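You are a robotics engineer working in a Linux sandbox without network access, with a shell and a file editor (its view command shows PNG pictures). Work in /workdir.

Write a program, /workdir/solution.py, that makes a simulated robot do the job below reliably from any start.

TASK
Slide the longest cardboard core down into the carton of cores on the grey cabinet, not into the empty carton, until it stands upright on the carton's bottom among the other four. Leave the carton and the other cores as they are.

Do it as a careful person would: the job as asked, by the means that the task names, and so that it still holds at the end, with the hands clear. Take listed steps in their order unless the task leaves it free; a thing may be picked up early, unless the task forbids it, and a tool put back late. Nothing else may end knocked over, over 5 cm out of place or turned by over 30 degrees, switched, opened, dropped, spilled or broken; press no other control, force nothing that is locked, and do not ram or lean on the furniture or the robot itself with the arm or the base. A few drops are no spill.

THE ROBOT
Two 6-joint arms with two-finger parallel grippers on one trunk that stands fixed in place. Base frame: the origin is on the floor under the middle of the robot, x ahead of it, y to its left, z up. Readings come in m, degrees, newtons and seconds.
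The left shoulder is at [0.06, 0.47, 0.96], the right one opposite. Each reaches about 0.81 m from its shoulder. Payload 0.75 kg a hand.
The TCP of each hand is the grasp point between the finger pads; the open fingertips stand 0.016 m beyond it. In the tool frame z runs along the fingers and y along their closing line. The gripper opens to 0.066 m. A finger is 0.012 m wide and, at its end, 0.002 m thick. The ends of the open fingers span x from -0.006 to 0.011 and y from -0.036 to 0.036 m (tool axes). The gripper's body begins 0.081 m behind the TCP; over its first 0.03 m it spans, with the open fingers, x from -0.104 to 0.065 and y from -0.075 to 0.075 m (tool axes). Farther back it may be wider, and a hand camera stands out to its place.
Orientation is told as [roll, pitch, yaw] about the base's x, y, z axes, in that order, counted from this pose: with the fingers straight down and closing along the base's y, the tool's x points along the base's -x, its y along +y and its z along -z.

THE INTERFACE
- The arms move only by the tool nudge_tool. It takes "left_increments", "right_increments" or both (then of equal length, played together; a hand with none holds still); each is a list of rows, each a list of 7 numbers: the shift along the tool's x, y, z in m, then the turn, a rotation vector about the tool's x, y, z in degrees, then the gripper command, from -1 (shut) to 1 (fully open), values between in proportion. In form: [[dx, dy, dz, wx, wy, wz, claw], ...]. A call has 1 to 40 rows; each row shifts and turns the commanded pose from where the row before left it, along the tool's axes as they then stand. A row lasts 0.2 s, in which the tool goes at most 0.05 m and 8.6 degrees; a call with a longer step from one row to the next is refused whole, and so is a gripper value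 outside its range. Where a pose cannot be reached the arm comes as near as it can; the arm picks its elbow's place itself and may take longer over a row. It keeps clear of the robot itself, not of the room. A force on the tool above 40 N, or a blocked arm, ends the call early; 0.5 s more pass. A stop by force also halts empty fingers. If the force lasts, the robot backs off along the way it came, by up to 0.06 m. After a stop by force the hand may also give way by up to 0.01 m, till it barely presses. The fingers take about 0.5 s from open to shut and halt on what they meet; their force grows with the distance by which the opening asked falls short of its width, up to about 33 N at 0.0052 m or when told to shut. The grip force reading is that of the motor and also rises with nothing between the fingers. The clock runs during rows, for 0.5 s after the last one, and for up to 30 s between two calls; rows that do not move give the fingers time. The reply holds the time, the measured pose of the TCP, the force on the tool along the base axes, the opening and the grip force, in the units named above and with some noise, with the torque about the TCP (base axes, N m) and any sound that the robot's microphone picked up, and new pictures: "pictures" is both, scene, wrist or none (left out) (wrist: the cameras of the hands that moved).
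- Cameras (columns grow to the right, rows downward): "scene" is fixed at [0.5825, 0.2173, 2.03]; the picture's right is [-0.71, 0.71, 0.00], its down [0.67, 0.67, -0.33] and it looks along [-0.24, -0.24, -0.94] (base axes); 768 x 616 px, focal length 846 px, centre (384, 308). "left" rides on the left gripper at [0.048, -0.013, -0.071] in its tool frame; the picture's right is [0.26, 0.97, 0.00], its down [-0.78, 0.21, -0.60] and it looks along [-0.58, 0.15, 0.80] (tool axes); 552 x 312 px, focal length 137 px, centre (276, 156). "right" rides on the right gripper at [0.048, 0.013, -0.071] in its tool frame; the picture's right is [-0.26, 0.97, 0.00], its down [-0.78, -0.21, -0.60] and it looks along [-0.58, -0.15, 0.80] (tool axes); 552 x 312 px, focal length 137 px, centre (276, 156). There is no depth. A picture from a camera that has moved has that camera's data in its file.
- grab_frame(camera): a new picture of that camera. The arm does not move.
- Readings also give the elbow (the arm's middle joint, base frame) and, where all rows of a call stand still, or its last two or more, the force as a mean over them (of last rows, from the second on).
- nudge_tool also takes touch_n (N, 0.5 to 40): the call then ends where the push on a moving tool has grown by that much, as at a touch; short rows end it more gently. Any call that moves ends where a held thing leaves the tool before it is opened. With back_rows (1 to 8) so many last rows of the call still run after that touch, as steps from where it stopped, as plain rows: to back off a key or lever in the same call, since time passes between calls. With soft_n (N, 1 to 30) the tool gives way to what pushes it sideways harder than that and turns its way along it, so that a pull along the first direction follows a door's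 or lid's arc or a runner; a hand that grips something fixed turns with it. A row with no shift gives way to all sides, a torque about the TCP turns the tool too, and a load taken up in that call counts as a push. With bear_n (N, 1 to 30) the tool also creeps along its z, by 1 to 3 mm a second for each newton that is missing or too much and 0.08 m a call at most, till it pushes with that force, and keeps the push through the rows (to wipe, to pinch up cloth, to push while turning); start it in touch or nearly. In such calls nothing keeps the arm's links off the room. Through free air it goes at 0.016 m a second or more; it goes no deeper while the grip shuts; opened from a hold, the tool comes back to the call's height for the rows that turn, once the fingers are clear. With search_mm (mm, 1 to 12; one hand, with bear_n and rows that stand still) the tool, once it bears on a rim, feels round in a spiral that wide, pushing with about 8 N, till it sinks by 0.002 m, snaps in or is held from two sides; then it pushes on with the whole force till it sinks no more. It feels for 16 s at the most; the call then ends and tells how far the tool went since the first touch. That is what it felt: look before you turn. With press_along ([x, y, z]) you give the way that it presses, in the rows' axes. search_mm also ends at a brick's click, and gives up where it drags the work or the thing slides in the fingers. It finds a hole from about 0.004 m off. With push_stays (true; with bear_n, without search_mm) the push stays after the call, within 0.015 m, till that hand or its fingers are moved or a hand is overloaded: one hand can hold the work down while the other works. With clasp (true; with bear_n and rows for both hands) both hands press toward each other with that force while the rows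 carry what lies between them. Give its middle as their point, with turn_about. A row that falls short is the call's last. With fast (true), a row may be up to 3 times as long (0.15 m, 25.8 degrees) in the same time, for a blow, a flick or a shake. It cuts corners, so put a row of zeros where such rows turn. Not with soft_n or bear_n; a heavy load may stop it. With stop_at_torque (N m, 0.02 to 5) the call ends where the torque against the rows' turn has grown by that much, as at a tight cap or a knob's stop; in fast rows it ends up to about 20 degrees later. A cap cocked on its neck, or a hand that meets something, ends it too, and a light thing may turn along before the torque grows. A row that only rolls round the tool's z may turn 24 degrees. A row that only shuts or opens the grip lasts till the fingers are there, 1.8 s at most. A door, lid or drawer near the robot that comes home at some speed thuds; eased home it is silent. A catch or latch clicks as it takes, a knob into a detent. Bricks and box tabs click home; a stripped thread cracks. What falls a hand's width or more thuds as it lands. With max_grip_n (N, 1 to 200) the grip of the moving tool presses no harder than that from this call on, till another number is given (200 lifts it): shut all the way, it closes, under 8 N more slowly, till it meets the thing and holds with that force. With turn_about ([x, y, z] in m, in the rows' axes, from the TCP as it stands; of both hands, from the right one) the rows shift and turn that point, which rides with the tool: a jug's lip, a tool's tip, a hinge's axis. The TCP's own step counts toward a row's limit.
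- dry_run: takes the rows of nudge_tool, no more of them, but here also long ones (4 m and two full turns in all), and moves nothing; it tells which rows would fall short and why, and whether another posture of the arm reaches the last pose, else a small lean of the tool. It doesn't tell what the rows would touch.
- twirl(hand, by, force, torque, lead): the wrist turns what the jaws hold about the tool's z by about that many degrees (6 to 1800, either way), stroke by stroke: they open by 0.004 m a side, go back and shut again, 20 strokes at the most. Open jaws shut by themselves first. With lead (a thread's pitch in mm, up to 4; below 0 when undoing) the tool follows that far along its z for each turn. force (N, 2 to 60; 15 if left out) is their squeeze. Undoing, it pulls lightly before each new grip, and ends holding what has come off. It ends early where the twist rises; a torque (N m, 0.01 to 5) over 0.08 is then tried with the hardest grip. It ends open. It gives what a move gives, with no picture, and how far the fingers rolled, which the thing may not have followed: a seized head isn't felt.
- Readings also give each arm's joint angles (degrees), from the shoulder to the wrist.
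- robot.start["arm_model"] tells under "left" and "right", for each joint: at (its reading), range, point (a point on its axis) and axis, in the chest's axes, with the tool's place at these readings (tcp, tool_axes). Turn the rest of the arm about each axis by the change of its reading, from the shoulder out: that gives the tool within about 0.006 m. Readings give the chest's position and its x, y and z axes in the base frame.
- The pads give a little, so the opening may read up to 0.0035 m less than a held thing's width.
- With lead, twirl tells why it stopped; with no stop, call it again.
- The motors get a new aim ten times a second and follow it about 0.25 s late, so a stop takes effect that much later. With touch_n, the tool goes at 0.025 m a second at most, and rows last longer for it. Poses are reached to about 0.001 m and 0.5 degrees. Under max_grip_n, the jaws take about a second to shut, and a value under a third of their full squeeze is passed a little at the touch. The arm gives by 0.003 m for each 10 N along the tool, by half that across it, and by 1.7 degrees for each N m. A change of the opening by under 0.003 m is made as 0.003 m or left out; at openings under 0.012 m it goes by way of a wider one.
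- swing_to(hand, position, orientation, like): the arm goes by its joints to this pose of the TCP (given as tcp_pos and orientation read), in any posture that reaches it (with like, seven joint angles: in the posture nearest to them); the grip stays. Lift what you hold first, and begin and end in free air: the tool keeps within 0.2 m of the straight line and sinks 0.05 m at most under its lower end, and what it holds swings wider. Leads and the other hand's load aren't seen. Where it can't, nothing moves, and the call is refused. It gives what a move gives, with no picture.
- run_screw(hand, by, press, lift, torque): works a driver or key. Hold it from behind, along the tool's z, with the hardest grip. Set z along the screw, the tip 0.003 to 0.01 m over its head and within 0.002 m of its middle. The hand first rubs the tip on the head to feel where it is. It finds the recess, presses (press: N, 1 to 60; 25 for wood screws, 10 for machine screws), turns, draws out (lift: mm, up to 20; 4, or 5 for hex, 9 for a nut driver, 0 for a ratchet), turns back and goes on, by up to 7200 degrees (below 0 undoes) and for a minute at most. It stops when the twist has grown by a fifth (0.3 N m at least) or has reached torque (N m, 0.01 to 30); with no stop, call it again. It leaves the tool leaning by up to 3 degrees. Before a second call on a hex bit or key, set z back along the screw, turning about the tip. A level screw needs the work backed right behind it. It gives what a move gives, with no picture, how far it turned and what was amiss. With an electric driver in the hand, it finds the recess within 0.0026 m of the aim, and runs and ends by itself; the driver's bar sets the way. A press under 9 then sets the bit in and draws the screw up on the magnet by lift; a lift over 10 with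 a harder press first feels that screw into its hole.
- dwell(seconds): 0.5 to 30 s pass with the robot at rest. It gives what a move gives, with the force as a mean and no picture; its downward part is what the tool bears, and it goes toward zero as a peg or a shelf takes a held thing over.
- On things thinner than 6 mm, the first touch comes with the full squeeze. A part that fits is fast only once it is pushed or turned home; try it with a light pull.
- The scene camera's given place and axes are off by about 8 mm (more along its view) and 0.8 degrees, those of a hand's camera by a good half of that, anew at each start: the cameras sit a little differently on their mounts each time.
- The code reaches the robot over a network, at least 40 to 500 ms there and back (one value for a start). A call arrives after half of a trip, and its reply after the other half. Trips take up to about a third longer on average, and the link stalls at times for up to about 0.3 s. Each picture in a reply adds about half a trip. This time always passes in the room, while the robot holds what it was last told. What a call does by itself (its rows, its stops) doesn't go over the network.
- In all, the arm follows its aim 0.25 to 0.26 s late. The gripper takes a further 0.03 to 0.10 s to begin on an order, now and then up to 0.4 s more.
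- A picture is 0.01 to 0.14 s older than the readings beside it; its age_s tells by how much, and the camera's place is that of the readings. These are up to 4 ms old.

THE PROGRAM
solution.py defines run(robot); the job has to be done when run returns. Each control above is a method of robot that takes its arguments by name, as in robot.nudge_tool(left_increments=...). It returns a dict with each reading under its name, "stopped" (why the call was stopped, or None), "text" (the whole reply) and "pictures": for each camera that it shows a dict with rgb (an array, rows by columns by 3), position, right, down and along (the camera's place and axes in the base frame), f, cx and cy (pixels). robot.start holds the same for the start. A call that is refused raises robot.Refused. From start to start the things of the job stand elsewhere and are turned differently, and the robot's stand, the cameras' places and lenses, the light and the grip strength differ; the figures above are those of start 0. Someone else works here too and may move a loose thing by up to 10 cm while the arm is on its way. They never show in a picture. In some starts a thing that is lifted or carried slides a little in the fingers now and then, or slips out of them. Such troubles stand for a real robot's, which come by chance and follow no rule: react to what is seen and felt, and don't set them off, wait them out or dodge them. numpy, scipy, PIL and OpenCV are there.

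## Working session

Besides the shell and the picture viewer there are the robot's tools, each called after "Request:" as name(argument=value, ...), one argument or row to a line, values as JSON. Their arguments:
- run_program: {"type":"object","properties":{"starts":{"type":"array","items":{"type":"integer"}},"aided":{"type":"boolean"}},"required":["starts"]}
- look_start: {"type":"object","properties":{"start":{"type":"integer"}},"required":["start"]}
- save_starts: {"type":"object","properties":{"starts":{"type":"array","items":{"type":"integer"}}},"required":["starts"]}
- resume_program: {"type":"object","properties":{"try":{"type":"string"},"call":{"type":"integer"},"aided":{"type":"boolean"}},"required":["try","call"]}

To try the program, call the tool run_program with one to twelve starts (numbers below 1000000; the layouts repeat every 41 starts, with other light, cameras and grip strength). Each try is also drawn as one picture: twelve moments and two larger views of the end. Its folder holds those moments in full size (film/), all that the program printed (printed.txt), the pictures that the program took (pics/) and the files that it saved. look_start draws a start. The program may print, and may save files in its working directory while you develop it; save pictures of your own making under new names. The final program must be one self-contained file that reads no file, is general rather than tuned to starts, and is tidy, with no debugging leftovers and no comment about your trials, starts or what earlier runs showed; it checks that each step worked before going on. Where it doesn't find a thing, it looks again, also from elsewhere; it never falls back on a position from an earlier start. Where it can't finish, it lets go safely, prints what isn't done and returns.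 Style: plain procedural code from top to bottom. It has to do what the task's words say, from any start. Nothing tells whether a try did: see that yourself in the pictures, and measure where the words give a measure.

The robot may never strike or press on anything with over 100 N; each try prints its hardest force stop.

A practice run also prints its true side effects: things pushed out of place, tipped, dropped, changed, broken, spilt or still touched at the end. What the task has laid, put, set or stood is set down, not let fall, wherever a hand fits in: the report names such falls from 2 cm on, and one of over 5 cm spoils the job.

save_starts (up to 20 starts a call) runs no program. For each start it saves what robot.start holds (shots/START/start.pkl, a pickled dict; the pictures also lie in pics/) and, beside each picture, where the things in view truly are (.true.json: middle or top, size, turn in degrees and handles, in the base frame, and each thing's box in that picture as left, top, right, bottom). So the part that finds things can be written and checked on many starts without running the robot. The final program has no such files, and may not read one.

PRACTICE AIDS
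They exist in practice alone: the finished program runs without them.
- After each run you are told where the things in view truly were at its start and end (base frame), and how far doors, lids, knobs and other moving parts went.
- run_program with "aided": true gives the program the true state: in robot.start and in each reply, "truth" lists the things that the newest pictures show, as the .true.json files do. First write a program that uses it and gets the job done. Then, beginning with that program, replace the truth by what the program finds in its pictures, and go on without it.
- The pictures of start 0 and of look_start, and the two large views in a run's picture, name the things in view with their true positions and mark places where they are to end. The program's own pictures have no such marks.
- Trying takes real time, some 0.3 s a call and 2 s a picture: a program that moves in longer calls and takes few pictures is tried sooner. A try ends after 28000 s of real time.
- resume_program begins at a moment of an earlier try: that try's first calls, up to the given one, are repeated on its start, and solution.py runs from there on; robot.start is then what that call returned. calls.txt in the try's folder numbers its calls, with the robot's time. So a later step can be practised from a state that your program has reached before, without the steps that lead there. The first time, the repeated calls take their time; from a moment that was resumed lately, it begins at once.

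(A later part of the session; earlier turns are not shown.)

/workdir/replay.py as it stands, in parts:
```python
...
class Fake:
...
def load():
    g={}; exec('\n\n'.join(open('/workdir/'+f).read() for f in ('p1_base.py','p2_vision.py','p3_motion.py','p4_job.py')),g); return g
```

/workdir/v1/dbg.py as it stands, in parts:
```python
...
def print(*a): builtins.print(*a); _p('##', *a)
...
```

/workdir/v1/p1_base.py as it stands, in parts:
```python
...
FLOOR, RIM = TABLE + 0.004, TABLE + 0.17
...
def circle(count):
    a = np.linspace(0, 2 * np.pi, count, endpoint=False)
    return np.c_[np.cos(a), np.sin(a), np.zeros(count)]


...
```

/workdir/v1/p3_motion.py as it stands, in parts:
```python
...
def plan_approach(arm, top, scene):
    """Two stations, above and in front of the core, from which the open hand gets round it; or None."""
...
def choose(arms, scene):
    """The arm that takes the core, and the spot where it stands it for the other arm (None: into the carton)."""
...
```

```bash
cd /workdir && cat p3_motion.py
```

```text
# ---------------------------------------------------------------- planning

def route(arm, stations, offset, step):
    """Postures that take the tool's point at offset straight from station to station."""
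    path = []
    for a, b in zip(stations, stations[1:]):
        count = int(np.ceil(max(np.linalg.norm((b - a)[:3]) / step, np.abs(b - a)[3:].max() / 2.5, 1)))
        path += [reach(arm, station, offset) for station in np.linspace(a, b, count + 1)[1:]]
    return path


def gap(points, scene):
    """The distance of each point from the carton's walls and from the cores in it."""
    within = in_carton(scene['carton'], points)
    beside = np.maximum(within.min(1), np.linalg.norm(np.minimum(within, 0), axis=1))
    walls = np.hypot(beside, np.maximum(points[:, 2] - RIM, 0))
    d = points[:, None] - scene['cores']
    beside = np.hypot(d[..., 0], d[..., 1]) - RADIUS
    cores = np.where(d[..., 2] > 0, np.hypot(np.maximum(beside, 0), d[..., 2]), beside)
    return np.minimum(walls, cores.min(1))


def arm_gap(arm, q, scene):
    position, axes = pose_of(arm, q)
    elbow = shoulder(arm) + rot('ZY', [q[0], -q[1]]) @ [UPPER_ARM, 0, 0]
    forearm = np.linspace(position - HAND * axes[:, 2], elbow, 8)
    return min(gap(position + HAND_OUTLINE @ axes.T, scene).min(), gap(forearm, scene).min() - 0.025)


def load_gap(arm, q, hold, scene):
    position, axes = pose_of(arm, q)
    skin = np.vstack([hold['foot'] - hold['axis'] * up + RADIUS * circle(16)[:, ::-1] for up in (0, 0.05, 0.1, 0.15, 0.2)])
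    return gap(position + skin @ axes.T, scene).min()


def before(arm, top, standoff, higher=0):
    """The station of the level tool so far short of its grip on the core with this top."""
    inward = unit((shoulder(arm) - top) * [1, 1, 0])
    return np.r_[top + standoff * inward + (higher - OVERHANG) * UP, 0, 0]


def carrying(arm, point, hold):
    """The station with the held core's foot at point and the core as upright as the arm's reach allows."""
    axis = hold['axis']
    dip, roll = np.degrees([np.arcsin(axis[2]), -np.arctan2(axis[1], axis[0])])
    for lean in range(25):
        station = np.r_[point, dip - lean, roll]
        if stretch(reach(arm, station, hold['foot'])) <= STRETCH:
            break
    return station


def plan_approach(arm, top, scene):
    """Two stations, above and in front of the core, from which the open hand gets round it; or None."""
    room = np.linalg.norm((top - shoulder(arm))[:2]) - HAND - 0.06
    for standoff in np.minimum([0.13, 0.11, 0.09, 0.07], room):
        stations = [before(arm, top, standoff + 0.02, 0.14), before(arm, top, standoff)]
        path = route(arm, stations + [before(arm, top, -DEPTH)], TCP, 0.02)
        if all(stretch(q) < STRETCH + 0.008 and arm_gap(arm, q, scene) > MARGIN for q in path):
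            return stations
    return None


def way_is_clear(arm, points, hold, scene):
    """Whether the held core's foot can go through these points; it may start closer to things than the margin."""
    stations = [carrying(arm, point, hold) for point in points]
    margin = min(MARGIN, load_gap(arm, reach(arm, stations[0], hold['foot']), hold, scene) - 0.003)
    return all(stretch(q) < STRETCH + 0.006 and arm_gap(arm, q, scene) > MARGIN and load_gap(arm, q, hold, scene) > margin
               for q in route(arm, stations, hold['foot'], 0.015))


def best_place(arm, hold, scene):
    """A free spot on the carton's bottom, near its middle, where the hand has room to let go; or None."""
    best = (-1, None)
    for shift in itertools.product(np.linspace(-0.07, 0.07, 15), repeat=2):
        place = np.r_[scene['carton'][:2] + shift, FLOOR]
        station = carrying(arm, place, hold)
        if station[3] < np.degrees(np.arcsin(hold['axis'][2])) - 0.5:
            continue
        q = reach(arm, station, hold['foot'])
        leaving = route(arm, way_out(arm, q)[:2], TCP, 0.025)
        room = min(load_gap(arm, q, hold, scene) - 0.008, *[arm_gap(arm, p, scene) for p in [q] + leaving])
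        value = min(room, 0.025) - 0.15 * np.hypot(*shift)
        if room > MARGIN and value > best[0]:
            best = (value, place)
    return best[1]


def way_out(arm, q):
    """Stations that take the open hand from this posture back and up, clear of the core it stood at."""
    position = pose_of(arm, q)[0]
    back, dip = rot('z', q[0]) @ [-1, 0, 0], q[3] - q[1] + q[2]
    return [np.r_[position + back * a + UP * b, dip, q[5]] for a, b in ((0, 0), (0.05, 0.04), (0.11, 0.15))]


def plan_insertion(arm, start, hold, scene):
    """The cheapest way for the core's foot from start over a wall to the carton's bottom: (cost, points)."""
    best, place = (np.inf, None), best_place(arm, hold, scene)
    if place is None:
        return best
    high, middle = RIM + 0.03, scene['carton'][:2]
    upright = carrying(arm, place, hold)[3]
    heights = [z for z in np.arange(FLOOR + 0.03, high, 0.01) if carrying(arm, [*place[:2], z], hold)[3] == upright]
    above = np.r_[place[:2], max(heights, default=FLOOR + 0.03)]
    directions = rot('z', scene['carton'][2])[:2, :2].T
    for k, side, along in itertools.product((0, 1), (-1, 1), np.linspace(-1, 1, 5)):
        gate = middle + side * CARTON[k] / 2 * directions[k] + along * (CARTON[1 - k] / 2 - 0.06) * directions[1 - k]
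        outer, inner = [np.r_[gate + side * by * directions[k], high] for by in (0.06, -0.06)]
        points = [start, outer, inner, above, place]
        lean = max(upright - carrying(arm, point, hold)[3] for point in points)
        cost = np.linalg.norm(np.diff(points, axis=0), axis=1).sum() + 0.03 * lean + 5 * np.linalg.norm(place[:2] - middle)
        if cost < best[0] and way_is_clear(arm, points, hold, scene):
            best = (cost, points[1:])
    return best


def choose(arms, scene):
    """The arm that takes the core, and the spot where it stands it for the other arm (None: into the carton)."""
    top, best = scene['top'], (np.inf, None, None)
    start = np.r_[top[:2], TABLE + LIFT]
    for arm, other in (arms, arms[::-1]):
        if plan_approach(arm, top, scene) is None:
            continue
        options = [(plan_insertion(arm, start, FRESH_HOLD, scene)[0], arm, None)]
        for spot in spots_beside(scene):
            lifted = spot + LIFT * UP
            if plan_approach(other, spot + LENGTH * UP, scene) and way_is_clear(arm, [start, lifted, spot], FRESH_HOLD, scene):
                options.append((plan_insertion(other, lifted, FRESH_HOLD, scene)[0] + 0.45, arm, spot))
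        best = min([best] + options, key=lambda option: option[0])
    if best[1] is None:
        raise Trouble('no arm can bring the core into the carton from where it stands')
    return best[1:]


def spots_beside(scene):
    """Places on the cabinet between the core and the carton, close to the carton."""
    carton = scene['carton']
    for corner in itertools.product((-1, 1), repeat=2):
        inside = carton[:2] + rot('z', carton[2])[:2, :2] @ ((CARTON / 2 - 0.04) * corner)
        line = np.linspace(inside, scene['top'][:2], 50)
        free = line[in_carton(carton, line).min(1) < -RADIUS - 0.035]
        if len(free):
            yield np.r_[free[0], TABLE]


# ---------------------------------------------------------------- moving

def note(arm, reply):
    name = arm['name']
    arm['read'] = read_posture(arm, np.array(reply[name + '_tcp_pos']), rot('xyz', reply[name + '_orientation']) @ TOOL_DOWN)
    arm['width'] = reply[name + '_grip_width']


def play(q):
    """By how much each joint lags behind its order."""
    out = UPPER_ARM * np.cos(np.radians(q[1])) + FOREARM * np.cos(np.radians(q[1] - q[2]))
    return np.array([0.1, 2 * max(out, 0.2), 0.4, 0.2, 0, 0])


def orders_for(arm, path):
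    """The postures to order so that the arm truly follows the path, in steps no longer than a row."""
    last = arm['read'].copy()
    last[0] += (last[4] - arm['aim'][4]) * HAND / np.linalg.norm((pose_of(arm, last)[0] - shoulder(arm))[:2])
    last[4:] = arm['aim'][4:]
    trim = arm['aim'] - last - play(last) * arm['way']
    orders = [arm['aim']]
    for q in path:
        q = q - reading_error(q, arm['errors'])
        change, shift = q - last, np.linalg.norm(pose_of(arm, q)[0] - pose_of(arm, last)[0])
        turn = np.abs([change[0], change[3] - change[1] + change[2], change[4], change[5]]).sum()
        way = np.where(np.abs(change) > 0.02, np.sign(change), arm['way'])
        if (way != arm['way'])[1:3].any():
            orders.append(last + trim + play(last) * way)
        count = int(np.ceil(max(shift / 0.03, turn / 7, np.abs(change[1:3]).max() / 4, 1)))
        orders += [p + trim + play(p) * way for p in np.linspace(last, q, count + 1)[1:]]
        last, arm['way'] = q, way
    return orders


def follow(robot, arm, path):
    """Move through true postures. The joints' own friction or a straight wrist can halt the arm: it then goes on."""
    force_stops = 0
    for _ in range(5):
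        orders = orders_for(arm, path)
        poses = [pose_of(arm, q) for q in orders + orders[-1:]]
        rows = np.array([[*((b[0] - a[0]) @ a[1]), *Rotation.from_matrix(a[1].T @ b[1]).as_rotvec(degrees=True), arm['claw']]
                         for a, b in zip(poses, poses[1:])]).tolist()
        halted = False
        while rows and not halted:
            reply = robot.nudge_tool(**{arm['name'] + '_increments': rows[:40]})
            rows, halted = rows[40:], bool(reply['stopped']) or 'out of reach' in reply['text']
        note(arm, reply)
        arm['aim'], arm['way'] = (arm['read'], np.zeros(6)) if halted else (orders[-1], arm['way'])
        if arm['hold'] and arm['width'] < 1.4 * RADIUS:
            arm['hold'] = None
            raise Trouble('the core slipped out of the fingers')
        if not halted:
            return
        force_stops += bool(reply['stopped'])
        if force_stops > 1:
            break
        path = path[np.abs(path - true_posture(arm)).sum(1).argmin():]
    raise Stopped('the %s arm was stopped' % arm['name'])


def present(arm, offset=TCP):
    """The station at which the tool's point at offset is now."""
    q = true_posture(arm)
    position, axes = pose_of(arm, q)
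    return np.r_[position + axes @ offset, q[3] - q[1] + q[2], q[5]]


def glide(robot, arm, stations, step, offset=TCP):
    follow(robot, arm, route(arm, [present(arm, offset)] + stations, offset, step))


def set_fingers(robot, arm, claw):
    arm['claw'], rows = claw, [[0, 0, 0, 0, 0, 0, claw]] * 3
    note(arm, robot.nudge_tool(**{arm['name'] + '_increments': rows}, max_grip_n=GRIP_FORCE))


def look(robot, rig):
    """A new view from the scene camera or from a hand at rest."""
    if 'read' not in rig:
        return make_view(rig, robot.grab_frame(camera='scene')['pictures']['scene'])
    rows = [[0, 0, 0, 0, 0, 0, rig['claw']]]
    reply = robot.nudge_tool(**{rig['name'] + '_increments': rows}, pictures='wrist')
    note(rig, reply)
    return make_view(rig, reply['pictures'][rig['name']])
```

```bash
cd /workdir && cat p4_job.py && cat dbg.py && cat rep.sh
```

```text
# ---------------------------------------------------------------- the job

def new_arm(robot, name):
    start = robot.start
    arm = {'name': name, 'shoulder': np.add(start['chest position'], start['arm_model'][name]['point'][1]),
           'inward': -1 if name == 'left' else 1, 'errors': np.zeros(9), 'likely': ARM_ERROR, 'levelled': [],
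           'way': np.zeros(6), 'claw': OPEN, 'hold': None}
    note(arm, start)
    position, axes = pose_of(arm, arm['read'])
    camera, camera_axes = given_pose(start['pictures'][name])
    arm['mount'] = arm['given mount'] = ((camera - position) @ axes, axes.T @ camera_axes)
    arm['aim'], arm['views'] = arm['read'], [make_view(arm, start['pictures'][name])]
    return arm


def raised(turn, dip=0, roll=0):
    """A posture with the hand well above the cores."""
    return posture(turn, 0.2, 0.5 + dip / 1000, dip, 0, roll)


def raise_arm(robot, arm):
    """Draw the hand back and up, and take two pictures of the room for the calibration."""
    q, inward = arm['read'], arm['inward']
    follow(robot, arm, [q + [0, 12, 0, 0, 0, 0], raised(q[0], 20, q[5]), raised(25 * inward)])
    arm['views'].append(look(robot, arm))
    follow(robot, arm, [raised(10 * inward, 0, 80 * inward)])
    arm['views'].append(look(robot, arm))


def calibrate(arm, views):
    arm['mount'] = fit_mount(arm, views) or arm['mount']
    for view in views:
        view['up'] = find_vertical(view)
    arm['levelled'] = [view for view in views if view['up'] is not None]


def survey(robot, arms, camera):
    """Look from above with both hands and the scene camera, till the carton and all five cores are found."""
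    rigs = arms + [camera]
    for more_turn, more_dip in ((0, 0), (8, -7), (-6, 7), (4, 0)):
        views = []
        for arm in arms:
            turns, dip = ((52, 37, 22), 32) if arm['name'] == 'left' else ((48, 28, 8), 36)
            for turn in turns:
                follow(robot, arm, [raised((turn + more_turn) * arm['inward'], dip + more_dip, 165 * arm['inward'])])
                views.append(look(robot, arm))
            if not arm['levelled']:
                calibrate(arm, arm['views'] + views[-3:])
        views.append(look(robot, camera))
        adjust(rigs, [])
        rings = [ring for view in views for ring in find_rings(view)]
        for _ in range(2):
            tops = adjust(rigs, match_rings(rings)[:5])
        if len(tops) < 5:
            continue
        tops = tops[np.argsort(tops[:, 2])]
        carton, match = find_carton(views, tops[:4])
        if match > 0.15 and in_carton(carton, tops[:4]).min() > RADIUS / 2:
            return {'carton': carton, 'cores': tops[:4], 'top': tops[4]}
    raise Trouble('the five cores and their carton were not all found')


def carton_has_moved(robot, rigs, scene):
    """Whether these cameras show ends of cores, but not where those in the carton were."""
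    rings = [ring for rig in rigs for ring in find_rings(look(robot, rig))]
    found = set()
    for ring in rings:
        view = ring['view']
        off = np.linalg.norm(project(view, camera_pose(view), scene['cores']) - ring['pixel'], axis=1)
        found.update(np.flatnonzero(off * ring['distance'] / view['f'] < 0.018))
    return len(rings) > 3 and len(found) < 2


def see_core(robot, arm, top, axis, spread):
    return fit_core(look(robot, arm), np.r_[top, axis[1:] / axis[0]], np.array(spread))


def take(robot, arm, scene):
    """Come at the core from the side, line the fingers up with it by the hand's camera, and grip it."""
    top, spread = scene['top'], [0.01, 0.03, 0.03, 0.02, 0.02]
    above, ahead = plan_approach(arm, top, scene)
    follow(robot, arm, [raised(reach(arm, above)[0]), reach(arm, above)])
    glide(robot, arm, [ahead], 0.02)
    for tolerance in (0.0015, 0.002, 0.002, 0.0025, 0.003, 0.004):
        position, axes = pose_of(arm, true_posture(arm))
        seen = see_core(robot, arm, (top - position) @ axes, -UP @ axes, spread)
        if seen is None or np.linalg.norm(position + axes @ seen[0] - top) > 0.025:
            raise Trouble('the core is not where it was seen')
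        top, spread = position + axes @ seen[0], [0.004, 0.012, 0.012, 0.02, 0.02]
        low, aside, away = seen[0] + OVERHANG * seen[1]
        if away < 0.06 and abs(aside) < tolerance and abs(low) < 3 * tolerance:
            break
        glide(robot, arm, [before(arm, top, 0.045)], 0.01)
    else:
        raise Trouble('the fingers did not line up with the core')
    glide(robot, arm, [before(arm, top, -DEPTH)], 0.008)
    set_fingers(robot, arm, SHUT)
    # Turn the arm's model so that the core, as seen from close by, stands where the survey has it.
    near, far = top - shoulder(arm), scene['top'] - shoulder(arm)
    arm['errors'][0] += np.clip(np.degrees(np.arctan2(far[1], far[0]) - np.arctan2(near[1], near[0])), -1, 1)
    position, axes = pose_of(arm, true_posture(arm))
    seen = see_core(robot, arm, [-OVERHANG, 0, -DEPTH], -UP @ axes, [0.006, 0.003, 0.005, 0.04, 0.04])
    if seen is None or not 1.5 * RADIUS < arm['width'] < 2.15 * RADIUS:
        raise Trouble('the fingers did not get hold of the core')
    length = (TABLE - (position + axes @ seen[0])[2]) / (axes @ seen[1])[2]
    arm['hold'] = {'top': seen[0], 'axis': seen[1], 'length': length, 'foot': seen[0] + length * seen[1]}


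def move_foot(robot, arm, point, step):
    """Carry the core's foot to a point and see how the core lies in the fingers; above the rim, make up for a slide."""
    hold = arm['hold']
    for _ in range(3):
        glide(robot, arm, [carrying(arm, point, hold)], step, hold['foot'])
        seen = see_core(robot, arm, hold['top'], hold['axis'], [0.015, 0.003, 0.005, 0.06, 0.06])
        if seen is not None:
            hold.update(top=seen[0], axis=seen[1], foot=seen[0] + hold['length'] * seen[1])
        if point[2] < RIM or present(arm, hold['foot'])[2] > point[2] - 0.012:
            return


def set_down(robot, arm, place):
    """Lower the core upright till its foot stands at the place."""
    hold = arm['hold']
    move_foot(robot, arm, place + np.clip(present(arm, hold['foot'])[2] - place[2], 0.003, 0.018) * UP, 0.006)
    with contextlib.suppress(Stopped):
        for height, allowed in ((0.008, 0.01), (0.001, 0.003), (0.001, 0.005)):
            if present(arm, hold['foot'])[2] > place[2] + allowed:
                glide(robot, arm, [carrying(arm, place + height * UP, hold)], 0.003, hold['foot'])


def carry(robot, arm, watchers, scene, spot):
    """Lift the core and stand it in the carton, or at the spot; where that can't be done, put it back."""
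    home = present(arm, arm['hold']['foot'])[:3]
    passed = [home + LIFT * UP]
    try:
        move_foot(robot, arm, passed[0], 0.005)
        if -arm['hold']['top'][0] < 0.55 * OVERHANG:
            raise Trouble('the core slid in the fingers')
        if carton_has_moved(robot, watchers, scene):
            raise Trouble('the carton is not where it was seen')
        way = plan_insertion(arm, passed[0], arm['hold'], scene)[1] if spot is None else [passed[0], spot + LIFT * UP, spot]
        if way is None:
            raise Trouble('there is no clear way with the core held like this')
        for point in way[:-1]:
            move_foot(robot, arm, point, 0.012)
            passed.append(point)
        set_down(robot, arm, way[-1])
        return way[-1]
    except Trouble:
        if arm['hold']:
            for point in passed[::-1] if len(passed) > 1 else []:
                move_foot(robot, arm, point, 0.012)
            set_down(robot, arm, home)
        raise


def withdraw(robot, arm):
    """Open the fingers and take the hand back and up."""
    arm['hold'] = None
    set_fingers(robot, arm, OPEN)
    q = true_posture(arm)
    if present(arm)[2] < TABLE + LENGTH + 0.08:
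        glide(robot, arm, way_out(arm, q)[1:], 0.012)
    follow(robot, arm, [raised(q[0])])


def run(robot):
    arms = [new_arm(robot, name) for name in ('left', 'right')]
    camera = {'name': 'scene', 'mount': given_pose(robot.start['pictures']['scene']),
              'errors': np.zeros(6), 'likely': SCENE_ERROR, 'levelled': []}
    try:
        for arm in arms:
            raise_arm(robot, arm)
        scene, place = survey(robot, arms, camera), None
        for _ in range(6):
            arm, spot = choose(arms, scene)
            try:
                take(robot, arm, scene)
                place = carry(robot, arm, [rig for rig in arms + [camera] if rig is not arm], scene, spot)
            except Trouble as trouble:
                print('Looking again:', trouble)
            withdraw(robot, arm)
            scene = survey(robot, arms, camera)
            if in_carton(scene['carton'], scene['top']).min() > 0:
                break
        else:
            raise Trouble('it is still outside the carton')
        if place is None or np.linalg.norm(scene['top'] - place - LENGTH * UP) > 0.03:
            raise Trouble('it is in the carton, but was not seen to stand upright')
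        print('Done: the longest core stands upright in the carton with the other four.')
    except (Trouble, robot.Refused) as trouble:
        print('Not done: the longest core does not stand in the carton:', trouble)


# ================= dev only
import pickle, builtins, time, traceback
_f = open('out.txt', 'w'); _LOG = []; _T = {}
np.set_printoptions(precision=1, suppress=True, linewidth=200)
def _p(*a): builtins.print(*a, file=_f, flush=True)
def print(*a): builtins.print(*a); _p('##', *a)
def _core():
    return _T.get('core')
class _Proxy:
    def __init__(s, r): s.r = r; s.start = r.start; s.Refused = r.Refused; s.keep('start', {}, r.start)
    def keep(s, n, k, r):
        c = dict(r); c['pictures'] = {a: {**p, 'rgb': cv2.imencode('.png', p['rgb'])[1]} for a, p in (r.get('pictures') or {}).items()}
        _LOG.append((n, k, c)); r = _T['r'] = {**_T.get('r', {}), 'truth': None, 'pictures': None, **r}
        if r.get('pictures'): _T['core'] = None
        for a in r.get('truth') or []:
            if a['name'] == 'cardboard core' and a['size'][2] > .28 and r.get('pictures'):
                _T['core'] = a
                if 'last' in _T and np.linalg.norm(np.subtract(_T['last'], a['centre'])) > .015 and min(r['left_grip_width'], r['right_grip_width']) > .06 and not _T.get('held'): _p('!! core moved', _T['last'], a['centre'], a['tilt'], 't', r['clock'])
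                _T['last'] = a['centre']; _T['held'] = min(r['left_grip_width'], r['right_grip_width']) < .06
            if a['name'] == 'tube carton':
                if 'box' in _T and np.linalg.norm(_T['box'] - a['centre'][:2]) > .002: _p('!! carton moved', _T['box'] * 1000, a['centre'])
                _T['box'] = np.array(a['centre'][:2])
        if r['stopped'] or 'out of reach' in r['text']: _p('!! STOP', len(_LOG) - 1, r['stopped'], [l[:60] for l in r['text'].split('\n') if not l.startswith(('left_', 'right_', 'chest', 'clock'))][:1])
        if 'sound' in r['text'] or 'thud' in r['text']: _p('!! sound', [l for l in r['text'].split('\n') if 'sound' in l or 'thud' in l])
    def __getattr__(s, n):
        def call(**k):
            r = getattr(s.r, n)(**k); s.keep(n, k, r); return r
        return call
def _wrap(name, after):
    f = globals()[name]
    def g(*a, **k):
        out = f(*a, **k); after(out, *a); return out
    globals()[name] = g
def _follow(out, robot, arm, path, *a):
    q = true_posture(arm); e = rot('z', -q[0]) @ (pose_of(arm, q)[0] - pose_of(arm, path[-1])[0]) * 1000
    _p('  go', arm['name'][0], '#%d t%.0f' % (len(_LOG) - 1, _T['r']['clock']), 'z%.3f' % pose_of(arm, q)[0][2], 'err', e.round(), 'F%.0f' % np.linalg.norm(_T['r'][arm['name'] + '_ft_force']), 'w%.4f' % arm['width'], 's%.3f' % stretch(q))
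def _see(out, robot, arm, top, *a):
    if out is None: return _p('  see None', _T.get('match'))
    if arm['hold'] and abs(out[0][0] - top[0]) > .007: _p('!! slide %.0f' % ((out[0][0] - top[0]) * 1000), 'z%.3f' % present(arm)[2], len(_LOG) - 1)
    p, R = pose_of(arm, true_posture(arm)); c = _core(); s = ''
    if c: s = 'true-mid %s tilt %s zfoot %.3f' % ((R.T @ (c['centre'] - p) - out[0] - .145 * out[1]) * 1000, c['tilt'], c['foot_top_z'][0])
    _p('  see', out[0] * 1000, np.degrees(out[1][1:]), 'm%.2f' % _T['match'], 'worldtilt %.1f' % np.degrees(np.arccos(-(R @ out[1])[2])), s)
def _survey(out, robot, arms, cam):
    _p('survey top', out['top'].round(3).tolist(), 'carton', out['carton'].round(3).tolist(), 'true', _T.get('last'), _T.get('box', np.zeros(2)).tolist(), 't', _T['r']['clock'])
    _p('   cores', *[((c - [*out['carton'][:2], FLOOR]) * 1000).round() for c in out['cores'][np.argsort(out['cores'][:, 1])]])
    for a in arms: _p('   ', a['name'], a['errors'] * ([1] * 6 + [1000] * 3), len(a['levelled']), (a['mount'][0] - a['given mount'][0]) * 1000)
_search = search
def search(*a, **k):
    out = _search(*a, **k); _T['match'] = out[1]; return out
_wrap('follow', _follow); _wrap('see_core', _see); _wrap('survey', _survey)
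_wrap('fit_mount', lambda o, arm, v: _p('  mount', arm['name'], 'm%.2f' % _T['match']))
_wrap('match_rings', lambda o, r: _p('  rings', len(r), [len(g[1]) for g in o]))
_wrap('find_carton', lambda o, *a: _p('  carton match %.2f' % o[1]))
_wrap('choose', lambda o, *a: _p('choose', o[0]['name'], o[1]))
_wrap('carton_has_moved', lambda o, *a: _p('  moved', o))
_wrap('set_down', lambda o, robot, arm, place: _p('set_down', place.round(3).tolist(), 'foot err', (present(arm, arm['hold']['foot'])[:3] - place) * 1000, 'len %.3f' % arm['hold']['length'], *([_core()['centre'], _core()['tilt'], _core()['foot_top_z']] if robot.start.get('truth') and look(robot, arm) and _core() else [])))
_run = run
def run(robot):
    t0 = time.time()
    try: _run(_Proxy(robot))
    except Exception: _p(traceback.format_exc()); raise
    finally: pickle.dump(_LOG, open('log.pkl', 'wb')); _p('real %.0f s, cpu %.0f s' % (time.time() - t0, time.process_time()))
for d in runs/$1_*; do echo "== $d $(grep -E '^choose' $d/out.txt | tr '\n' ' ') maxF $(grep -oE ' F[0-9]+' $d/out.txt | tr -d ' F' | sort -n | tail -1) surveys $(grep -c '  rings' $d/out.txt)"; grep -E '^(!!|## [LN]|Trace|  see None|  moved True)' $d/out.txt | cut -c1-200; done
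```

```bash
cd /workdir && ls && mkdir -p v1 && cp p1_base.py p2_vision.py p3_motion.py p4_job.py dbg.py v1/ && cat t_plan.py && cat replay.py && cat cover.py && ls runs | tail -30
```

```text
acc.py
build.sh
cal0.pkl
cal1.pkl
calib.py
cover.py
cyl.py
data.py
dbg.py
dump.py
exp008.py
exphead.py
exphead2.py
fm1.py
fm2.py
fm3.py
fm4.py
fm5.py
fm6.py
fm7.py
hid.pkl
mont.py
p1_base.py
p2_vision.py
p3_motion.py
p4_job.py
pics
plan.py
reach.py
rep.sh
replay.py
runs
sh.py
shots
solution.py
start0
t5.py
t_hid.py
t_plan.py
t_vis.py
util.py
v1.py
v2.py
v3.py
v4.py
v5.py
v6.py
v7.py
v8.py
vis.py
viz
exec(open('p1_base.py').read()+open('p3_motion.py').read())
import json,time,sys
arms=[dict(name=n,shoulder=np.array([.06,y,.96]),errors=np.zeros(9)) for n,y in (('left',.47),('right',-.47))]
def layout(i):
    t=json.load(open(f'shots/{i}/pics/000_scene.true.json'))['things']
    core=np.array([a for a in t if a['name']=='cardboard core' and a['size'][2]>0.28][0]['centre'][:2])
    c=min([a for a in t if a['name']=='cardboard core' and abs(a['size'][2]-0.265)<.001],key=lambda a:a['centre'][1])['centre']; box=(c[0],c[1]+.1)
    return dict(top=np.r_[core,1.24],carton=np.array([*box,90.]),cores=np.array([[box[0]+u,box[1]+v,FLOOR+l] for u,v,l in ((0,-.1,.265),(.08,-.05,.24),(.08,.02,.265),(.08,.09,.24))]))
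if __name__=='__main__':
  for i in range(28):
    sc=layout(i); t0=time.time(); out=[]
    for arm in arms:
        a=plan_approach(arm,sc['top'],sc)
        if a is None: out.append(arm['name']+' no pick'); continue
        c,w=plan_insertion(arm,np.r_[sc['top'][:2],TABLE+LIFT],FRESH_HOLD,sc)
        out.append(f"{arm['name']} so {np.linalg.norm((a[1][:2]-sc['top'][:2])):.2f} "+('none' if w is None else f"cost {c:.2f} tilt {[int(-carrying(arm,p,FRESH_HOLD)[3]) for p in w]} off {((w[-1][:2]-sc['carton'][:2])*100).round()}"))
    t1=time.time()
    try: arm,spot=choose(arms,sc); r=f"{arm['name']} {None if spot is None else (spot[:2]-sc['carton'][:2]).round(2)}"
    except Trouble as e: r=str(e)
    print(i,sc['carton'][:2].round(2),(sc['top'][:2]-sc['carton'][:2]).round(2),*out,'=>',r,f'{time.time()-t1:.1f}s')
# replays a logged run through the present code (valid only while the same calls are made)
import pickle,cv2,numpy as np,sys
class End(Exception): pass
class Fake:
    Refused=type('Refused',(Exception,),{})
    def __init__(s,d):
        s.L=pickle.load(open(f'/workdir/runs/{d}/log.pkl','rb')); s.i=0; s.start=s.get()
    def get(s):
        if s.i>=len(s.L): raise End
        r=dict(s.L[s.i][2]); s.i+=1
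        r['pictures']={a:{**p,'rgb':cv2.imdecode(p['rgb'],1)} for a,p in r['pictures'].items()}; return r
    def nudge_tool(s,**k):
        want=k.get('pictures')=='wrist'
        if want:
            while not s.L[s.i][2]['pictures']: s.i+=1
        elif s.L[s.i][2]['pictures']: s.i-=1
        return s.get()
    def grab_frame(s,**k): return s.get()
def load():
    g={}; exec('\n\n'.join(open('/workdir/'+f).read() for f in ('p1_base.py','p2_vision.py','p3_motion.py','p4_job.py')),g); return g
from replay import *
import glob
g=load(); last={}
mr=g['match_rings']; fr=g['find_rings']
def m(r): last['G']=mr(r); return last['G']
def f(v): last.setdefault('V',[]).append(v); return fr(v)
g['match_rings']=m; g['find_rings']=f
for d in sys.argv[1:]:
    rb=Fake(d.split('/')[-1]); last.clear()
    arms=[g['new_arm'](rb,n) for n in('left','right')]
    cam={'name':'scene','mount':g['given_pose'](rb.start['pictures']['scene']),'errors':np.zeros(6),'likely':g['SCENE_ERROR'],'levelled':[]}
    for a in arms: g['raise_arm'](rb,a)
    sc=g['survey'](rb,arms,cam)
    print(d[-11:],sc['top'][:2].round(3),sc['carton'][:2].round(2),*[''.join('x' if any(r['view'] is v for r in rs) else '.' for v in last['V'][:7]) for t,rs in sorted(last['G'],key=lambda a:a[0][1])])
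011_start17
011_start18
011_start19
011_start20
011_start24
011_start9
012_start21
012_start22
012_start23
012_start25
012_start26
012_start27
012_start41
012_start42
012_start44
012_start45
012_start46
012_start47
013_start48
013_start49
013_start50
013_start51
013_start52
013_start53
013_start54
013_start55
013_start56
013_start57
013_start58
013_start59
```

```bash
cd /workdir && cat runs/013_start56/out.txt | cut -c1-190; cat runs/013_start53/out.txt | grep -E 'rings|survey|cores' | cut -c1-200
```

```text
  go l #1 t5 z1.453 err [ 7. -2. -7.] F21 w0.0659 s0.539
  go l #3 t10 z1.460 err [-1.  1.  0.] F19 w0.0659 s0.537
  go r #5 t17 z1.454 err [ 4. -2. -6.] F19 w0.0659 s0.538
  go r #7 t22 z1.462 err [-0. -3.  2.] F8 w0.0659 s0.539
  go l #9 t28 z1.391 err [-5. -2.  5.] F21 w0.0659 s0.570
  go l #11 t30 z1.384 err [ 1.  0. -2.] F3 w0.0659 s0.567
  go l #13 t33 z1.390 err [-2.  1.  4.] F21 w0.0659 s0.570
  mount left m0.60
  go r #15 t41 z1.383 err [-7.  4.  5.] F23 w0.0659 s0.572
  go r #17 t44 z1.375 err [ 3. -1. -4.] F14 w0.0659 s0.570
  go r #19 t46 z1.379 err [ 0. -1.  0.] F12 w0.0659 s0.573
  mount right m0.66
  rings 35 [7, 7, 7, 6, 5]
  rings 35 [7, 7, 7, 6, 5]
  carton match 0.47
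survey top [0.541, 0.038, 1.238] carton [0.508, -0.192, -90.137] true None [0.0, 0.0] t 47.1
   cores [  -1. -101.  262.] [ 78. -49. 237.] [ 79.  20. 262.] [ 79.  91. 238.]
    left [ 0.2 -0.   0.   1.9 -0.1  0.1  0.7 -0.5  3.3] 6 [-3.9  5.3 12. ]
    right [ 0.9 -0.3  0.1  1.4 -3.9  0.2 -0.1  1.2  2.2] 6 [0.6 2.5 0.2]
choose right None
  go r #23 t65 z1.338 err [ 2.  6. -0.] F7 w0.0659 s0.515
  go r #24 t68 z1.199 err [ 0. -0.  0.] F7 w0.0659 s0.439
  see [-43.3  -4.4 124. ] [ 0.3 -0.1] m0.60 worldtilt 0.7 
  go r #26 t71 z1.198 err [ 1. -0. -4.] F19 w0.0659 s0.508
  see [-42.9   0.5  45.3] [0.  0.5] m0.60 worldtilt 0.3 
  go r #28 t74 z1.198 err [ 1.  1. -2.] F25 w0.0659 s0.553
  see [-43.7  -0.6  -2.3] [0.4 0.1] m0.58 worldtilt 0.4 
  go r #31 t79 z1.232 err [ 0. -1. -2.] F28 w0.0511 s0.568
  see [-47.   -0.9  -1.5] [ 0.4 -0.3] m0.59 worldtilt 0.6 
  moved False
!! STOP 35 stopped in row 7 (right hand): the held thing left the tool; the commanded pose is now the measured one ["right joints allow a turn about the tool's z of: [180.0, -18"]
## Looking again: the core slipped out of the fingers
  go r #37 t90 z1.430 err [-4. -1.  3.] F3 w0.0659 s0.586
  go r #38 t93 z1.459 err [ 2.  2. -4.] F19 w0.0659 s0.536
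  go l #39 t96 z1.382 err [ 4. -3. -7.] F14 w0.0659 s0.566
  go l #41 t98 z1.394 err [-4.  0.  5.] F8 w0.0659 s0.570
  go l #43 t101 z1.391 err [-0.  3.  1.] F4 w0.0659 s0.568
  go r #45 t108 z1.387 err [-5. -1.  6.] F2 w0.0659 s0.572
  go r #47 t111 z1.376 err [ 1. -3. -4.] F5 w0.0659 s0.571
  go r #49 t114 z1.380 err [ 3. -3. -1.] F10 w0.0659 s0.572
  rings 35 [7, 7, 7, 6, 5]
  rings 35 [7, 7, 7, 6, 5]
  carton match 0.46
survey top [0.53, 0.034, 1.239] carton [0.509, -0.191, -89.987] true None [0.0, 0.0] t 114.5
   cores [  -1. -101.  262.] [ 78. -50. 237.] [ 79.  20. 262.] [ 78.  91. 238.]
    left [ 0.3 -0.   0.   1.9 -0.1  0.1  1.  -0.4  3.2] 6 [-3.9  5.3 12. ]
    right [ 1.1 -0.3  0.2  1.4 -4.   0.2 -0.1  1.2  2.1] 6 [0.6 2.5 0.2]
choose right None
  go r #53 t131 z1.340 err [ 2. 11.  1.] F7 w0.0659 s0.510
  go r #54 t134 z1.198 err [ 2. -2. -1.] F7 w0.0659 s0.430
  see [-43.3  -0.6 122.6] [ 0.4 -0.1] m0.60 worldtilt 0.5 
  go r #56 t138 z1.199 err [ 0.  1. -2.] F19 w0.0659 s0.499
  see [-43.1  -0.8  47.3] [0.4 0.6] m0.60 worldtilt 0.4 
  go r #58 t141 z1.200 err [ 1.  2. -2.] F24 w0.0659 s0.546
  see [-42.1  -0.8  -3.2] [ 0.8 -0. ] m0.60 worldtilt 0.5 
  go r #61 t146 z1.234 err [ 1. -0. -2.] F25 w0.0507 s0.561
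  see [-42.5  -0.7  -3.3] [0.5 0.3] m0.60 worldtilt 0.4 
  moved False
  go r #65 t153 z1.394 err [ 2.  1. -5.] F8 w0.0507 s0.578
  see [-43.6  -1.1  -2.8] [0.7 0. ] m0.59 worldtilt 4.3 
  go r #67 t157 z1.402 err [-1. -0.  2.] F21 w0.0507 s0.549
  see [-40.9  -0.9  -4.1] [0.6 0.9] m0.57 worldtilt 1.3 
  go r #69 t160 z1.394 err [-0. -2. -2.] F21 w0.0507 s0.536
  see [-42.1  -1.2  -3.6] [0.8 0.6] m0.57 worldtilt 0.9 
!! STOP 71 None ['right hand out of reach, approached as far as the arm can: r']
  go r #72 t169 z1.232 err [-6.  2.  9.] F7 w0.0500 s0.406
  see [-43.7  -1.3  -7.2] [0.8 1.1] m0.54 worldtilt 1.9 
  go r #74 t172 z1.211 err [-0.  0. -0.] F6 w0.0500 s0.403
  go r #75 t174 z1.205 err [0. 0. 1.] F7 w0.0500 s0.400
set_down [0.479, -0.181, 0.954] foot err [0.2 1.  2.3] len 0.293
  go r #77 t180 z1.351 err [-0.  0. -4.] F9 w0.0659 s0.444
  go r #78 t182 z1.466 err [-9. -0.  4.] F20 w0.0659 s0.537
  go l #79 t184 z1.381 err [ 5. -3. -8.] F17 w0.0659 s0.568
  go l #81 t187 z1.396 err [-2.  1.  7.] F4 w0.0659 s0.570
  go l #83 t190 z1.389 err [-5.  3.  0.] F20 w0.0659 s0.569
  go r #85 t198 z1.381 err [0. 4. 1.] F8 w0.0659 s0.572
  go r #87 t201 z1.380 err [-0. -6. -0.] F3 w0.0659 s0.573
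  go r #89 t203 z1.373 err [ 7. -6. -7.] F14 w0.0659 s0.571
  rings 36 [7, 7, 7, 6, 5]
  rings 36 [7, 7, 7, 6, 5]
  carton match 0.44
survey top [0.483, -0.183, 1.24] carton [0.51, -0.192, 89.838] true None [0.0, 0.0] t 204.1
   cores [  -1. -102.  260.] [ 79. -51. 234.] [ 80.  19. 260.] [ 79.  90. 236.]
    left [ 0.3 -0.2  0.1  1.7 -0.   0.1  0.7 -0.2  2.6] 6 [-3.9  5.3 12. ]
    right [ 0.8 -0.3  0.2  1.4 -3.9  0.1 -0.   1.   0.4] 6 [0.6 2.5 0.2]
## Done: the longest core stands upright in the carton with the other four.
real 322 s, cpu 23 s
  rings 33 [7, 7, 6, 5, 3, 2]
  rings 33 [7, 7, 6, 5, 3, 2]
survey top [0.415, 0.097, 1.24] carton [0.46, -0.235, 89.682] true None [0.0, 0.0] t 50.8
   cores [ -3. -99. 264.] [ 77. -49. 238.] [ 78.  20. 264.] [ 78.  91. 239.]
  rings 36 [7, 7, 6, 6, 4]
  rings 36 [7, 7, 6, 6, 4]
survey top [0.422, -0.228, 1.241] carton [0.461, -0.234, -90.336] true None [0.0, 0.0] t 145.5
   cores [  -3. -102.  261.] [ 78. -52. 235.] [ 79.  18. 261.] [ 79.  88. 236.]
```

```bash
cd /workdir && timeout 500 python3 t_plan.py | cut -c1-230; nproc; python3 - <<'E'
import json
t=json.load(open('/workdir/shots/0/pics/000_scene.true.json'))
for a in t['things']: print({k:a[k] for k in a if k in('name','centre','size','top')})
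E
```

```text
0 [ 0.44 -0.18] [0.06 0.3 ] left so 0.13 cost 1.06 tilt [0, 11, 3, 0] off [-3.  2.] right so 0.13 cost 0.99 tilt [4, 0, 0, 0] off [-4.  4.] => right None 1.5s
1 [ 0.51 -0.23] [-0.09  0.35] left so 0.13 none right so 0.13 cost 0.84 tilt [2, 0, 0, 0] off [-3.  2.] => right None 2.2s
2 [ 0.46 -0.11] [0.04 0.27] left so 0.13 cost 0.74 tilt [0, 4, 1, 0] off [-1. -1.] right no pick => left None 0.9s
3 [ 0.56 -0.22] [-0.15  0.29] left so 0.13 none right so 0.13 cost 0.77 tilt [0, 0, 0, 0] off [-2.  1.] => right None 2.5s
4 [ 0.51 -0.11] [-0.1   0.22] left so 0.13 cost 0.86 tilt [0, 8, 2, 0] off [-2.  1.] right so 0.13 cost 1.23 tilt [14, 2, 0, 0] off [-4.  4.] => left None 2.7s
5 [ 0.56 -0.15] [0.07 0.2 ] left so 0.13 cost 1.40 tilt [5, 16, 2, 0] off [-5.  6.] right no pick => left None 0.3s
6 [ 0.56 -0.1 ] [-0.11  0.2 ] left so 0.13 cost 1.13 tilt [1, 11, 1, 0] off [-1.  6.] right so 0.13 cost 1.32 tilt [19, 7, 0, 0] off [-4.  1.] => left None 0.5s
7 [ 0.46 -0.07] [0.03 0.3 ] left so 0.13 cost 0.67 tilt [0, 1, 0, 0] off [-1. -1.] right no pick => left None 0.9s
8 [ 0.51 -0.1 ] [0.14 0.26] left so 0.13 cost 0.91 tilt [0, 7, 2, 0] off [-2.  0.] right no pick => left None 0.3s
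9 [ 0.49 -0.13] [-0.05  0.37] left so 0.13 cost 0.95 tilt [0, 9, 3, 0] off [-2.  1.] right no pick => left None 1.5s
10 [ 0.46 -0.22] [-0.02  0.32] left so 0.13 cost 1.39 tilt [3, 16, 2, 0] off [-5.  6.] right so 0.13 cost 0.75 tilt [0, 0, 0, 0] off [-3.  1.] => right None 2.7s
11 [ 0.46 -0.2 ] [0.01 0.3 ] left so 0.13 cost 1.26 tilt [2, 14, 3, 0] off [-4.  5.] right so 0.13 cost 0.83 tilt [1, 0, 0, 0] off [-4.  2.] => right None 2.0s
12 [ 0.46 -0.23] [-0.04  0.33] left so 0.13 cost 1.47 tilt [4, 17, 2, 0] off [-5.  7.] right so 0.13 cost 0.75 tilt [0, 0, 0, 0] off [-3.  1.] => right None 2.3s
13 [ 0.51 -0.24] [-0.13  0.2 ] left so 0.13 none right so 0.13 cost 0.77 tilt [1, 0, 0, 0] off [-3.  2.] => right None 2.0s
14 [ 0.56 -0.2 ] [-0.1   0.32] left so 0.13 none right so 0.13 cost 1.06 tilt [10, 0, 0, 0] off [-3.  1.] => right None 2.1s
15 [ 0.51 -0.19] [0.04 0.23] left so 0.13 cost 1.38 tilt [4, 16, 3, 0] off [-5.  6.] right so 0.13 cost 0.92 tilt [6, 0, 0, 0] off [-3.  1.] => right None 1.9s
16 [ 0.56 -0.13] [0.05 0.27] left so 0.13 cost 1.27 tilt [3, 14, 2, 0] off [-4.  5.] right no pick => left None 0.2s
17 [ 0.46 -0.19] [0.02 0.34] left so 0.13 cost 1.21 tilt [0, 13, 2, 0] off [-2.  5.] right no pick => left None 0.7s
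18 [ 0.51 -0.06] [0.01 0.23] left so 0.13 cost 0.69 tilt [0, 3, 0, 0] off [-1. -1.] right no pick => left None 0.2s
19 [ 0.51 -0.16] [-0.14  0.25] left so 0.13 cost 1.17 tilt [1, 13, 3, 0] off [-2.  5.] right so 0.13 cost 0.83 tilt [0, 0, 0, 0] off [-4.  1.] => right None 2.4s
20 [ 0.56 -0.06] [0.06 0.31] left so 0.13 cost 0.83 tilt [0, 7, 3, 0] off [-1.  0.] right no pick => left None 0.2s
21 [ 0.46 -0.18] [-0.1   0.37] left so 0.13 cost 1.18 tilt [0, 12, 2, 0] off [-1.  5.] right so 0.13 cost 0.95 tilt [3, 0, 0, 0] off [-4.  1.] => right None 2.4s
22 [ 0.51 -0.11] [-0.04  0.21] left so 0.13 cost 0.85 tilt [0, 8, 3, 0] off [-2.  0.] right so 0.13 cost 1.22 tilt [14, 2, 0, 0] off [-4.  4.] => left None 2.4s
23 [ 0.56 -0.05] [-0.04  0.29] left so 0.13 cost 0.79 tilt [0, 6, 3, 0] off [-1. -1.] right no pick => left None 0.2s
24 [ 0.51 -0.2 ] [-0.02  0.34] left so 0.13 cost 1.51 tilt [5, 18, 3, 0] off [-5.  7.] right no pick => left [-0.05  0.2 ] 1.3s
25 [ 0.44 -0.18] [0.02 0.23] left so 0.13 cost 1.00 tilt [0, 10, 2, 0] off [-3.  2.] right so 0.13 cost 0.89 tilt [2, 0, 0, 0] off [-4.  4.] => right None 1.8s
26 [ 0.51 -0.22] [-0.14  0.24] left so 0.13 none right so 0.13 cost 0.77 tilt [0, 0, 0, 0] off [-3.  1.] => right None 1.9s
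27 [ 0.56 -0.29] [-0.07  0.33] left so 0.13 none right so 0.13 cost 0.74 tilt [1, 0, 0, 0] off [-2.  0.] => right None 2.0s
2
{'name': 'cardboard core', 'centre': [0.5, 0.115, 1.095], 'size': [0.056, 0.056, 0.29]}
{'name': 'scrap carton', 'top': [0.442, -0.18, 0.954], 'size': [0.272, 0.232]}
{'name': 'cardboard core', 'centre': [0.442, -0.28, 1.086], 'size': [0.056, 0.056, 0.265]}
{'name': 'tube carton', 'centre': [0.442, -0.18, 1.035], 'size': [0.28, 0.24, 0.17]}
{'name': 'cardboard core', 'centre': [0.522, -0.16, 1.086], 'size': [0.056, 0.056, 0.265]}
{'name': 'cardboard core', 'centre': [0.522, -0.09, 1.074], 'size': [0.056, 0.056, 0.24]}
{'name': 'cardboard core', 'centre': [0.522, -0.23, 1.074], 'size': [0.056, 0.056, 0.24]}
```

```bash
cd /workdir && cat > t_sweep.py <<'E'
exec(open('p1_base.py').read()+open('p3_motion.py').read())
import sys,time
from multiprocessing import Pool
def mk(box,core):
    return dict(top=np.r_[core,1.24],carton=np.array([*box,90.]),cores=np.array([[box[0]+u,box[1]+v,FLOOR+l] for u,v,l in ((0,-.1,.265),(.08,-.05,.24),(.08,.02,.265),(.08,.09,.24))]))
def one(a):
    box,core=a; sc=mk(box,core)
    arms=[dict(name=n,shoulder=np.array([.06,y,.96]),errors=np.zeros(9),stretch=0.58) for n,y in (('left',.47),('right',-.47))]
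    try:
        arm,spot=choose(arms,sc); return arm['name'][0] if spot is None else arm['name'][0].upper()
    except Trouble: return '.' if any(plan_approach(a,sc['top'],sc) for a in arms) else '_'
if __name__=='__main__':
    with Pool(2) as p:
        for bx in (.46,.56):
            for by in (-.29,-.22,-.15):
                xs=np.arange(.36,.72,.05); dys=(.19,.25,.31,.38)
                r=p.map(one,[((bx,by),(x,by+dy)) for dy in dys for x in xs])
                print(bx,by,*['dy%.2f '%dy+''.join(r[i*len(xs):(i+1)*len(xs)]) for i,dy in enumerate(dys)],flush=True)
E
time timeout 560 python3 t_sweep.py
```

```text
0.46 -0.29 dy0.19 rrr.____ dy0.25 rrrrL___ dy0.31 rrrrrL__ dy0.38 rrrrLLL_
0.46 -0.22 dy0.19 rrrll___ dy0.25 rrrrll__ dy0.31 rrrrLLl_ dy0.38 rrLLLLLl
0.46 -0.15 dy0.19 llllll__ dy0.25 lllllll_ dy0.31 llllllll dy0.38 llllllll
0.56 -0.29 dy0.19 rrrrrr__ dy0.25 rrrrrr__ dy0.31 rrrrrL__ dy0.38 rrrrLLL_
0.56 -0.22 dy0.19 rrrrr___ dy0.25 rrrrrL__ dy0.31 rrrrLLL_ dy0.38 rrLLLLLL
0.56 -0.15 dy0.19 rrrrrl__ dy0.25 rrrrlll_ dy0.31 rrllllll dy0.38 Llllllll
real	1m46.163s
user	3m14.327s
sys	0m0.061s
```

```bash
cd /workdir && cat runs/01[0-3]_*/out.txt | grep '  rings' | awk '{$1="";$2="";print}' | sort | uniq -c | sort -rn; cat > t_spur.py <<'E'
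from replay import *
g=load(); last={}
mr=g['match_rings']; fr=g['find_rings']
def m(r): last['G']=mr(r); last['R']=r; return last['G']
def f(v): last.setdefault('V',[]).append(v); return fr(v)
g['match_rings']=m; g['find_rings']=f
d=sys.argv[1]
rb=Fake(d); arms=[g['new_arm'](rb,n) for n in('left','right')]
cam={'name':'scene','mount':g['given_pose'](rb.start['pictures']['scene']),'errors':np.zeros(6),'likely':g['SCENE_ERROR'],'levelled':[]}
for a in arms: g['raise_arm'](rb,a)
sc=g['survey'](rb,arms,cam)
for t,rs in last['G']: print(t.round(3),[(last['V'].index(r['view']) if False else [v is r['view'] for v in last['V']].index(True),round(float(r['score']),2)) for r in rs])
ims=[]
for v in last['V'][:7]:
    c=g['project'](v,g['camera_pose'](v),np.r_[sc['carton'][:2]+[0.02,0.05],1.19]); s=4 if v['f']<300 else 1.5
    M=np.array([[s,0,240-s*c[0]],[0,s,200-s*c[1]]]); im=cv2.warpAffine(v['rgb'],M,(480,400),flags=cv2.INTER_CUBIC)[...,::-1].copy()
    for r in last['R']:
        if r['view'] is v:
            k=[i for i,(t,rs) in enumerate(last['G']) if any(x is r for x in rs)]
            p=(M@np.r_[r['pixel']-.5,1]).astype(int); cv2.circle(im,tuple(p.tolist()),2,(0,0,255),-1); cv2.putText(im,(str(k[0]) if k else '?')+' %.2f'%r['score'],tuple(p.tolist()),0,.45,(255,255,0),1)
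    ims.append(im)
ims.append(0*im); cv2.imwrite('viz/spur.png',np.vstack([np.hstack(ims[:4]),np.hstack(ims[4:])]))
E
python3 t_spur.py 013_start53
```

```text
     21   [7, 7, 7, 6, 5]
     16   [7, 7, 7, 7, 6]
     10   [7, 7, 7, 5, 4]
      9   [7, 7, 7, 6, 4]
      9   [7, 7, 6, 6, 4]
      8   [7, 7, 7, 7, 5]
      8   [7, 7, 7, 6, 6]
      8   [7, 7, 6, 6, 5]
      7   [7, 7, 7, 5, 3]
      7   [7, 7, 6, 5, 4]
      4   [7, 7, 7, 4, 4]
      4   [7, 7, 6, 5, 3]
      4   [7, 6, 6, 6, 4]
      3   [7, 7, 7, 5, 2]
      3   [7, 7, 6, 7, 5]
      3   [7, 7, 6, 6, 3]
      2   [7, 7, 7, 7, 7]
      2   [7, 7, 7, 7, 4]
      2   [7, 7, 7, 6, 7]
      2   [7, 7, 7, 6, 3]
      2   [7, 7, 7, 5, 6]
      2   [7, 7, 7, 5, 5]
      2   [7, 7, 6, 5, 3, 2]
      2   [7, 7, 5, 6, 5]
      2   [7, 6, 7, 5, 5]
      2   [7, 6, 7, 5, 2]
      2   [7, 6, 6, 6, 6]
      2   [7, 6, 6, 6, 3, 2]
      2   [7, 6, 6, 6, 2]
      2   [7, 6, 6, 5, 5]
      2   [7, 6, 6, 5, 4]
      1   [7, 7, 7, 7, 4, 3]
      1   [7, 7, 7, 6, 4, 4]
      1   [7, 7, 7, 6, 2]
      1   [7, 7, 7, 4, 3]
      1   [7, 7, 6, 7, 4]
      1   [7, 6, 7, 6, 4]
[ 0.539 -0.143  1.191] [(5, 0.97), (4, 0.98), (6, 1.0), (0, 0.98), (3, 0.99), (1, 0.96), (2, 0.93)]
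[ 0.539 -0.214  1.217] [(6, 1.0), (3, 0.6), (5, 1.0), (4, 0.98), (1, 0.89), (2, 0.94), (0, 0.92)]
[0.415 0.097 1.24 ] [(6, 1.0), (1, 0.99), (3, 1.0), (4, 1.0), (0, 1.0), (2, 0.96)]
[ 0.457 -0.334  1.218] [(6, 0.99), (1, 0.92), (2, 0.9), (0, 0.91), (4, 1.0)]
[ 0.537 -0.284  1.193] [(6, 0.96), (5, 0.99), (4, 1.0)]
[ 0.818 -0.289  1.225] [(5, 0.61), (4, 0.73)]
```

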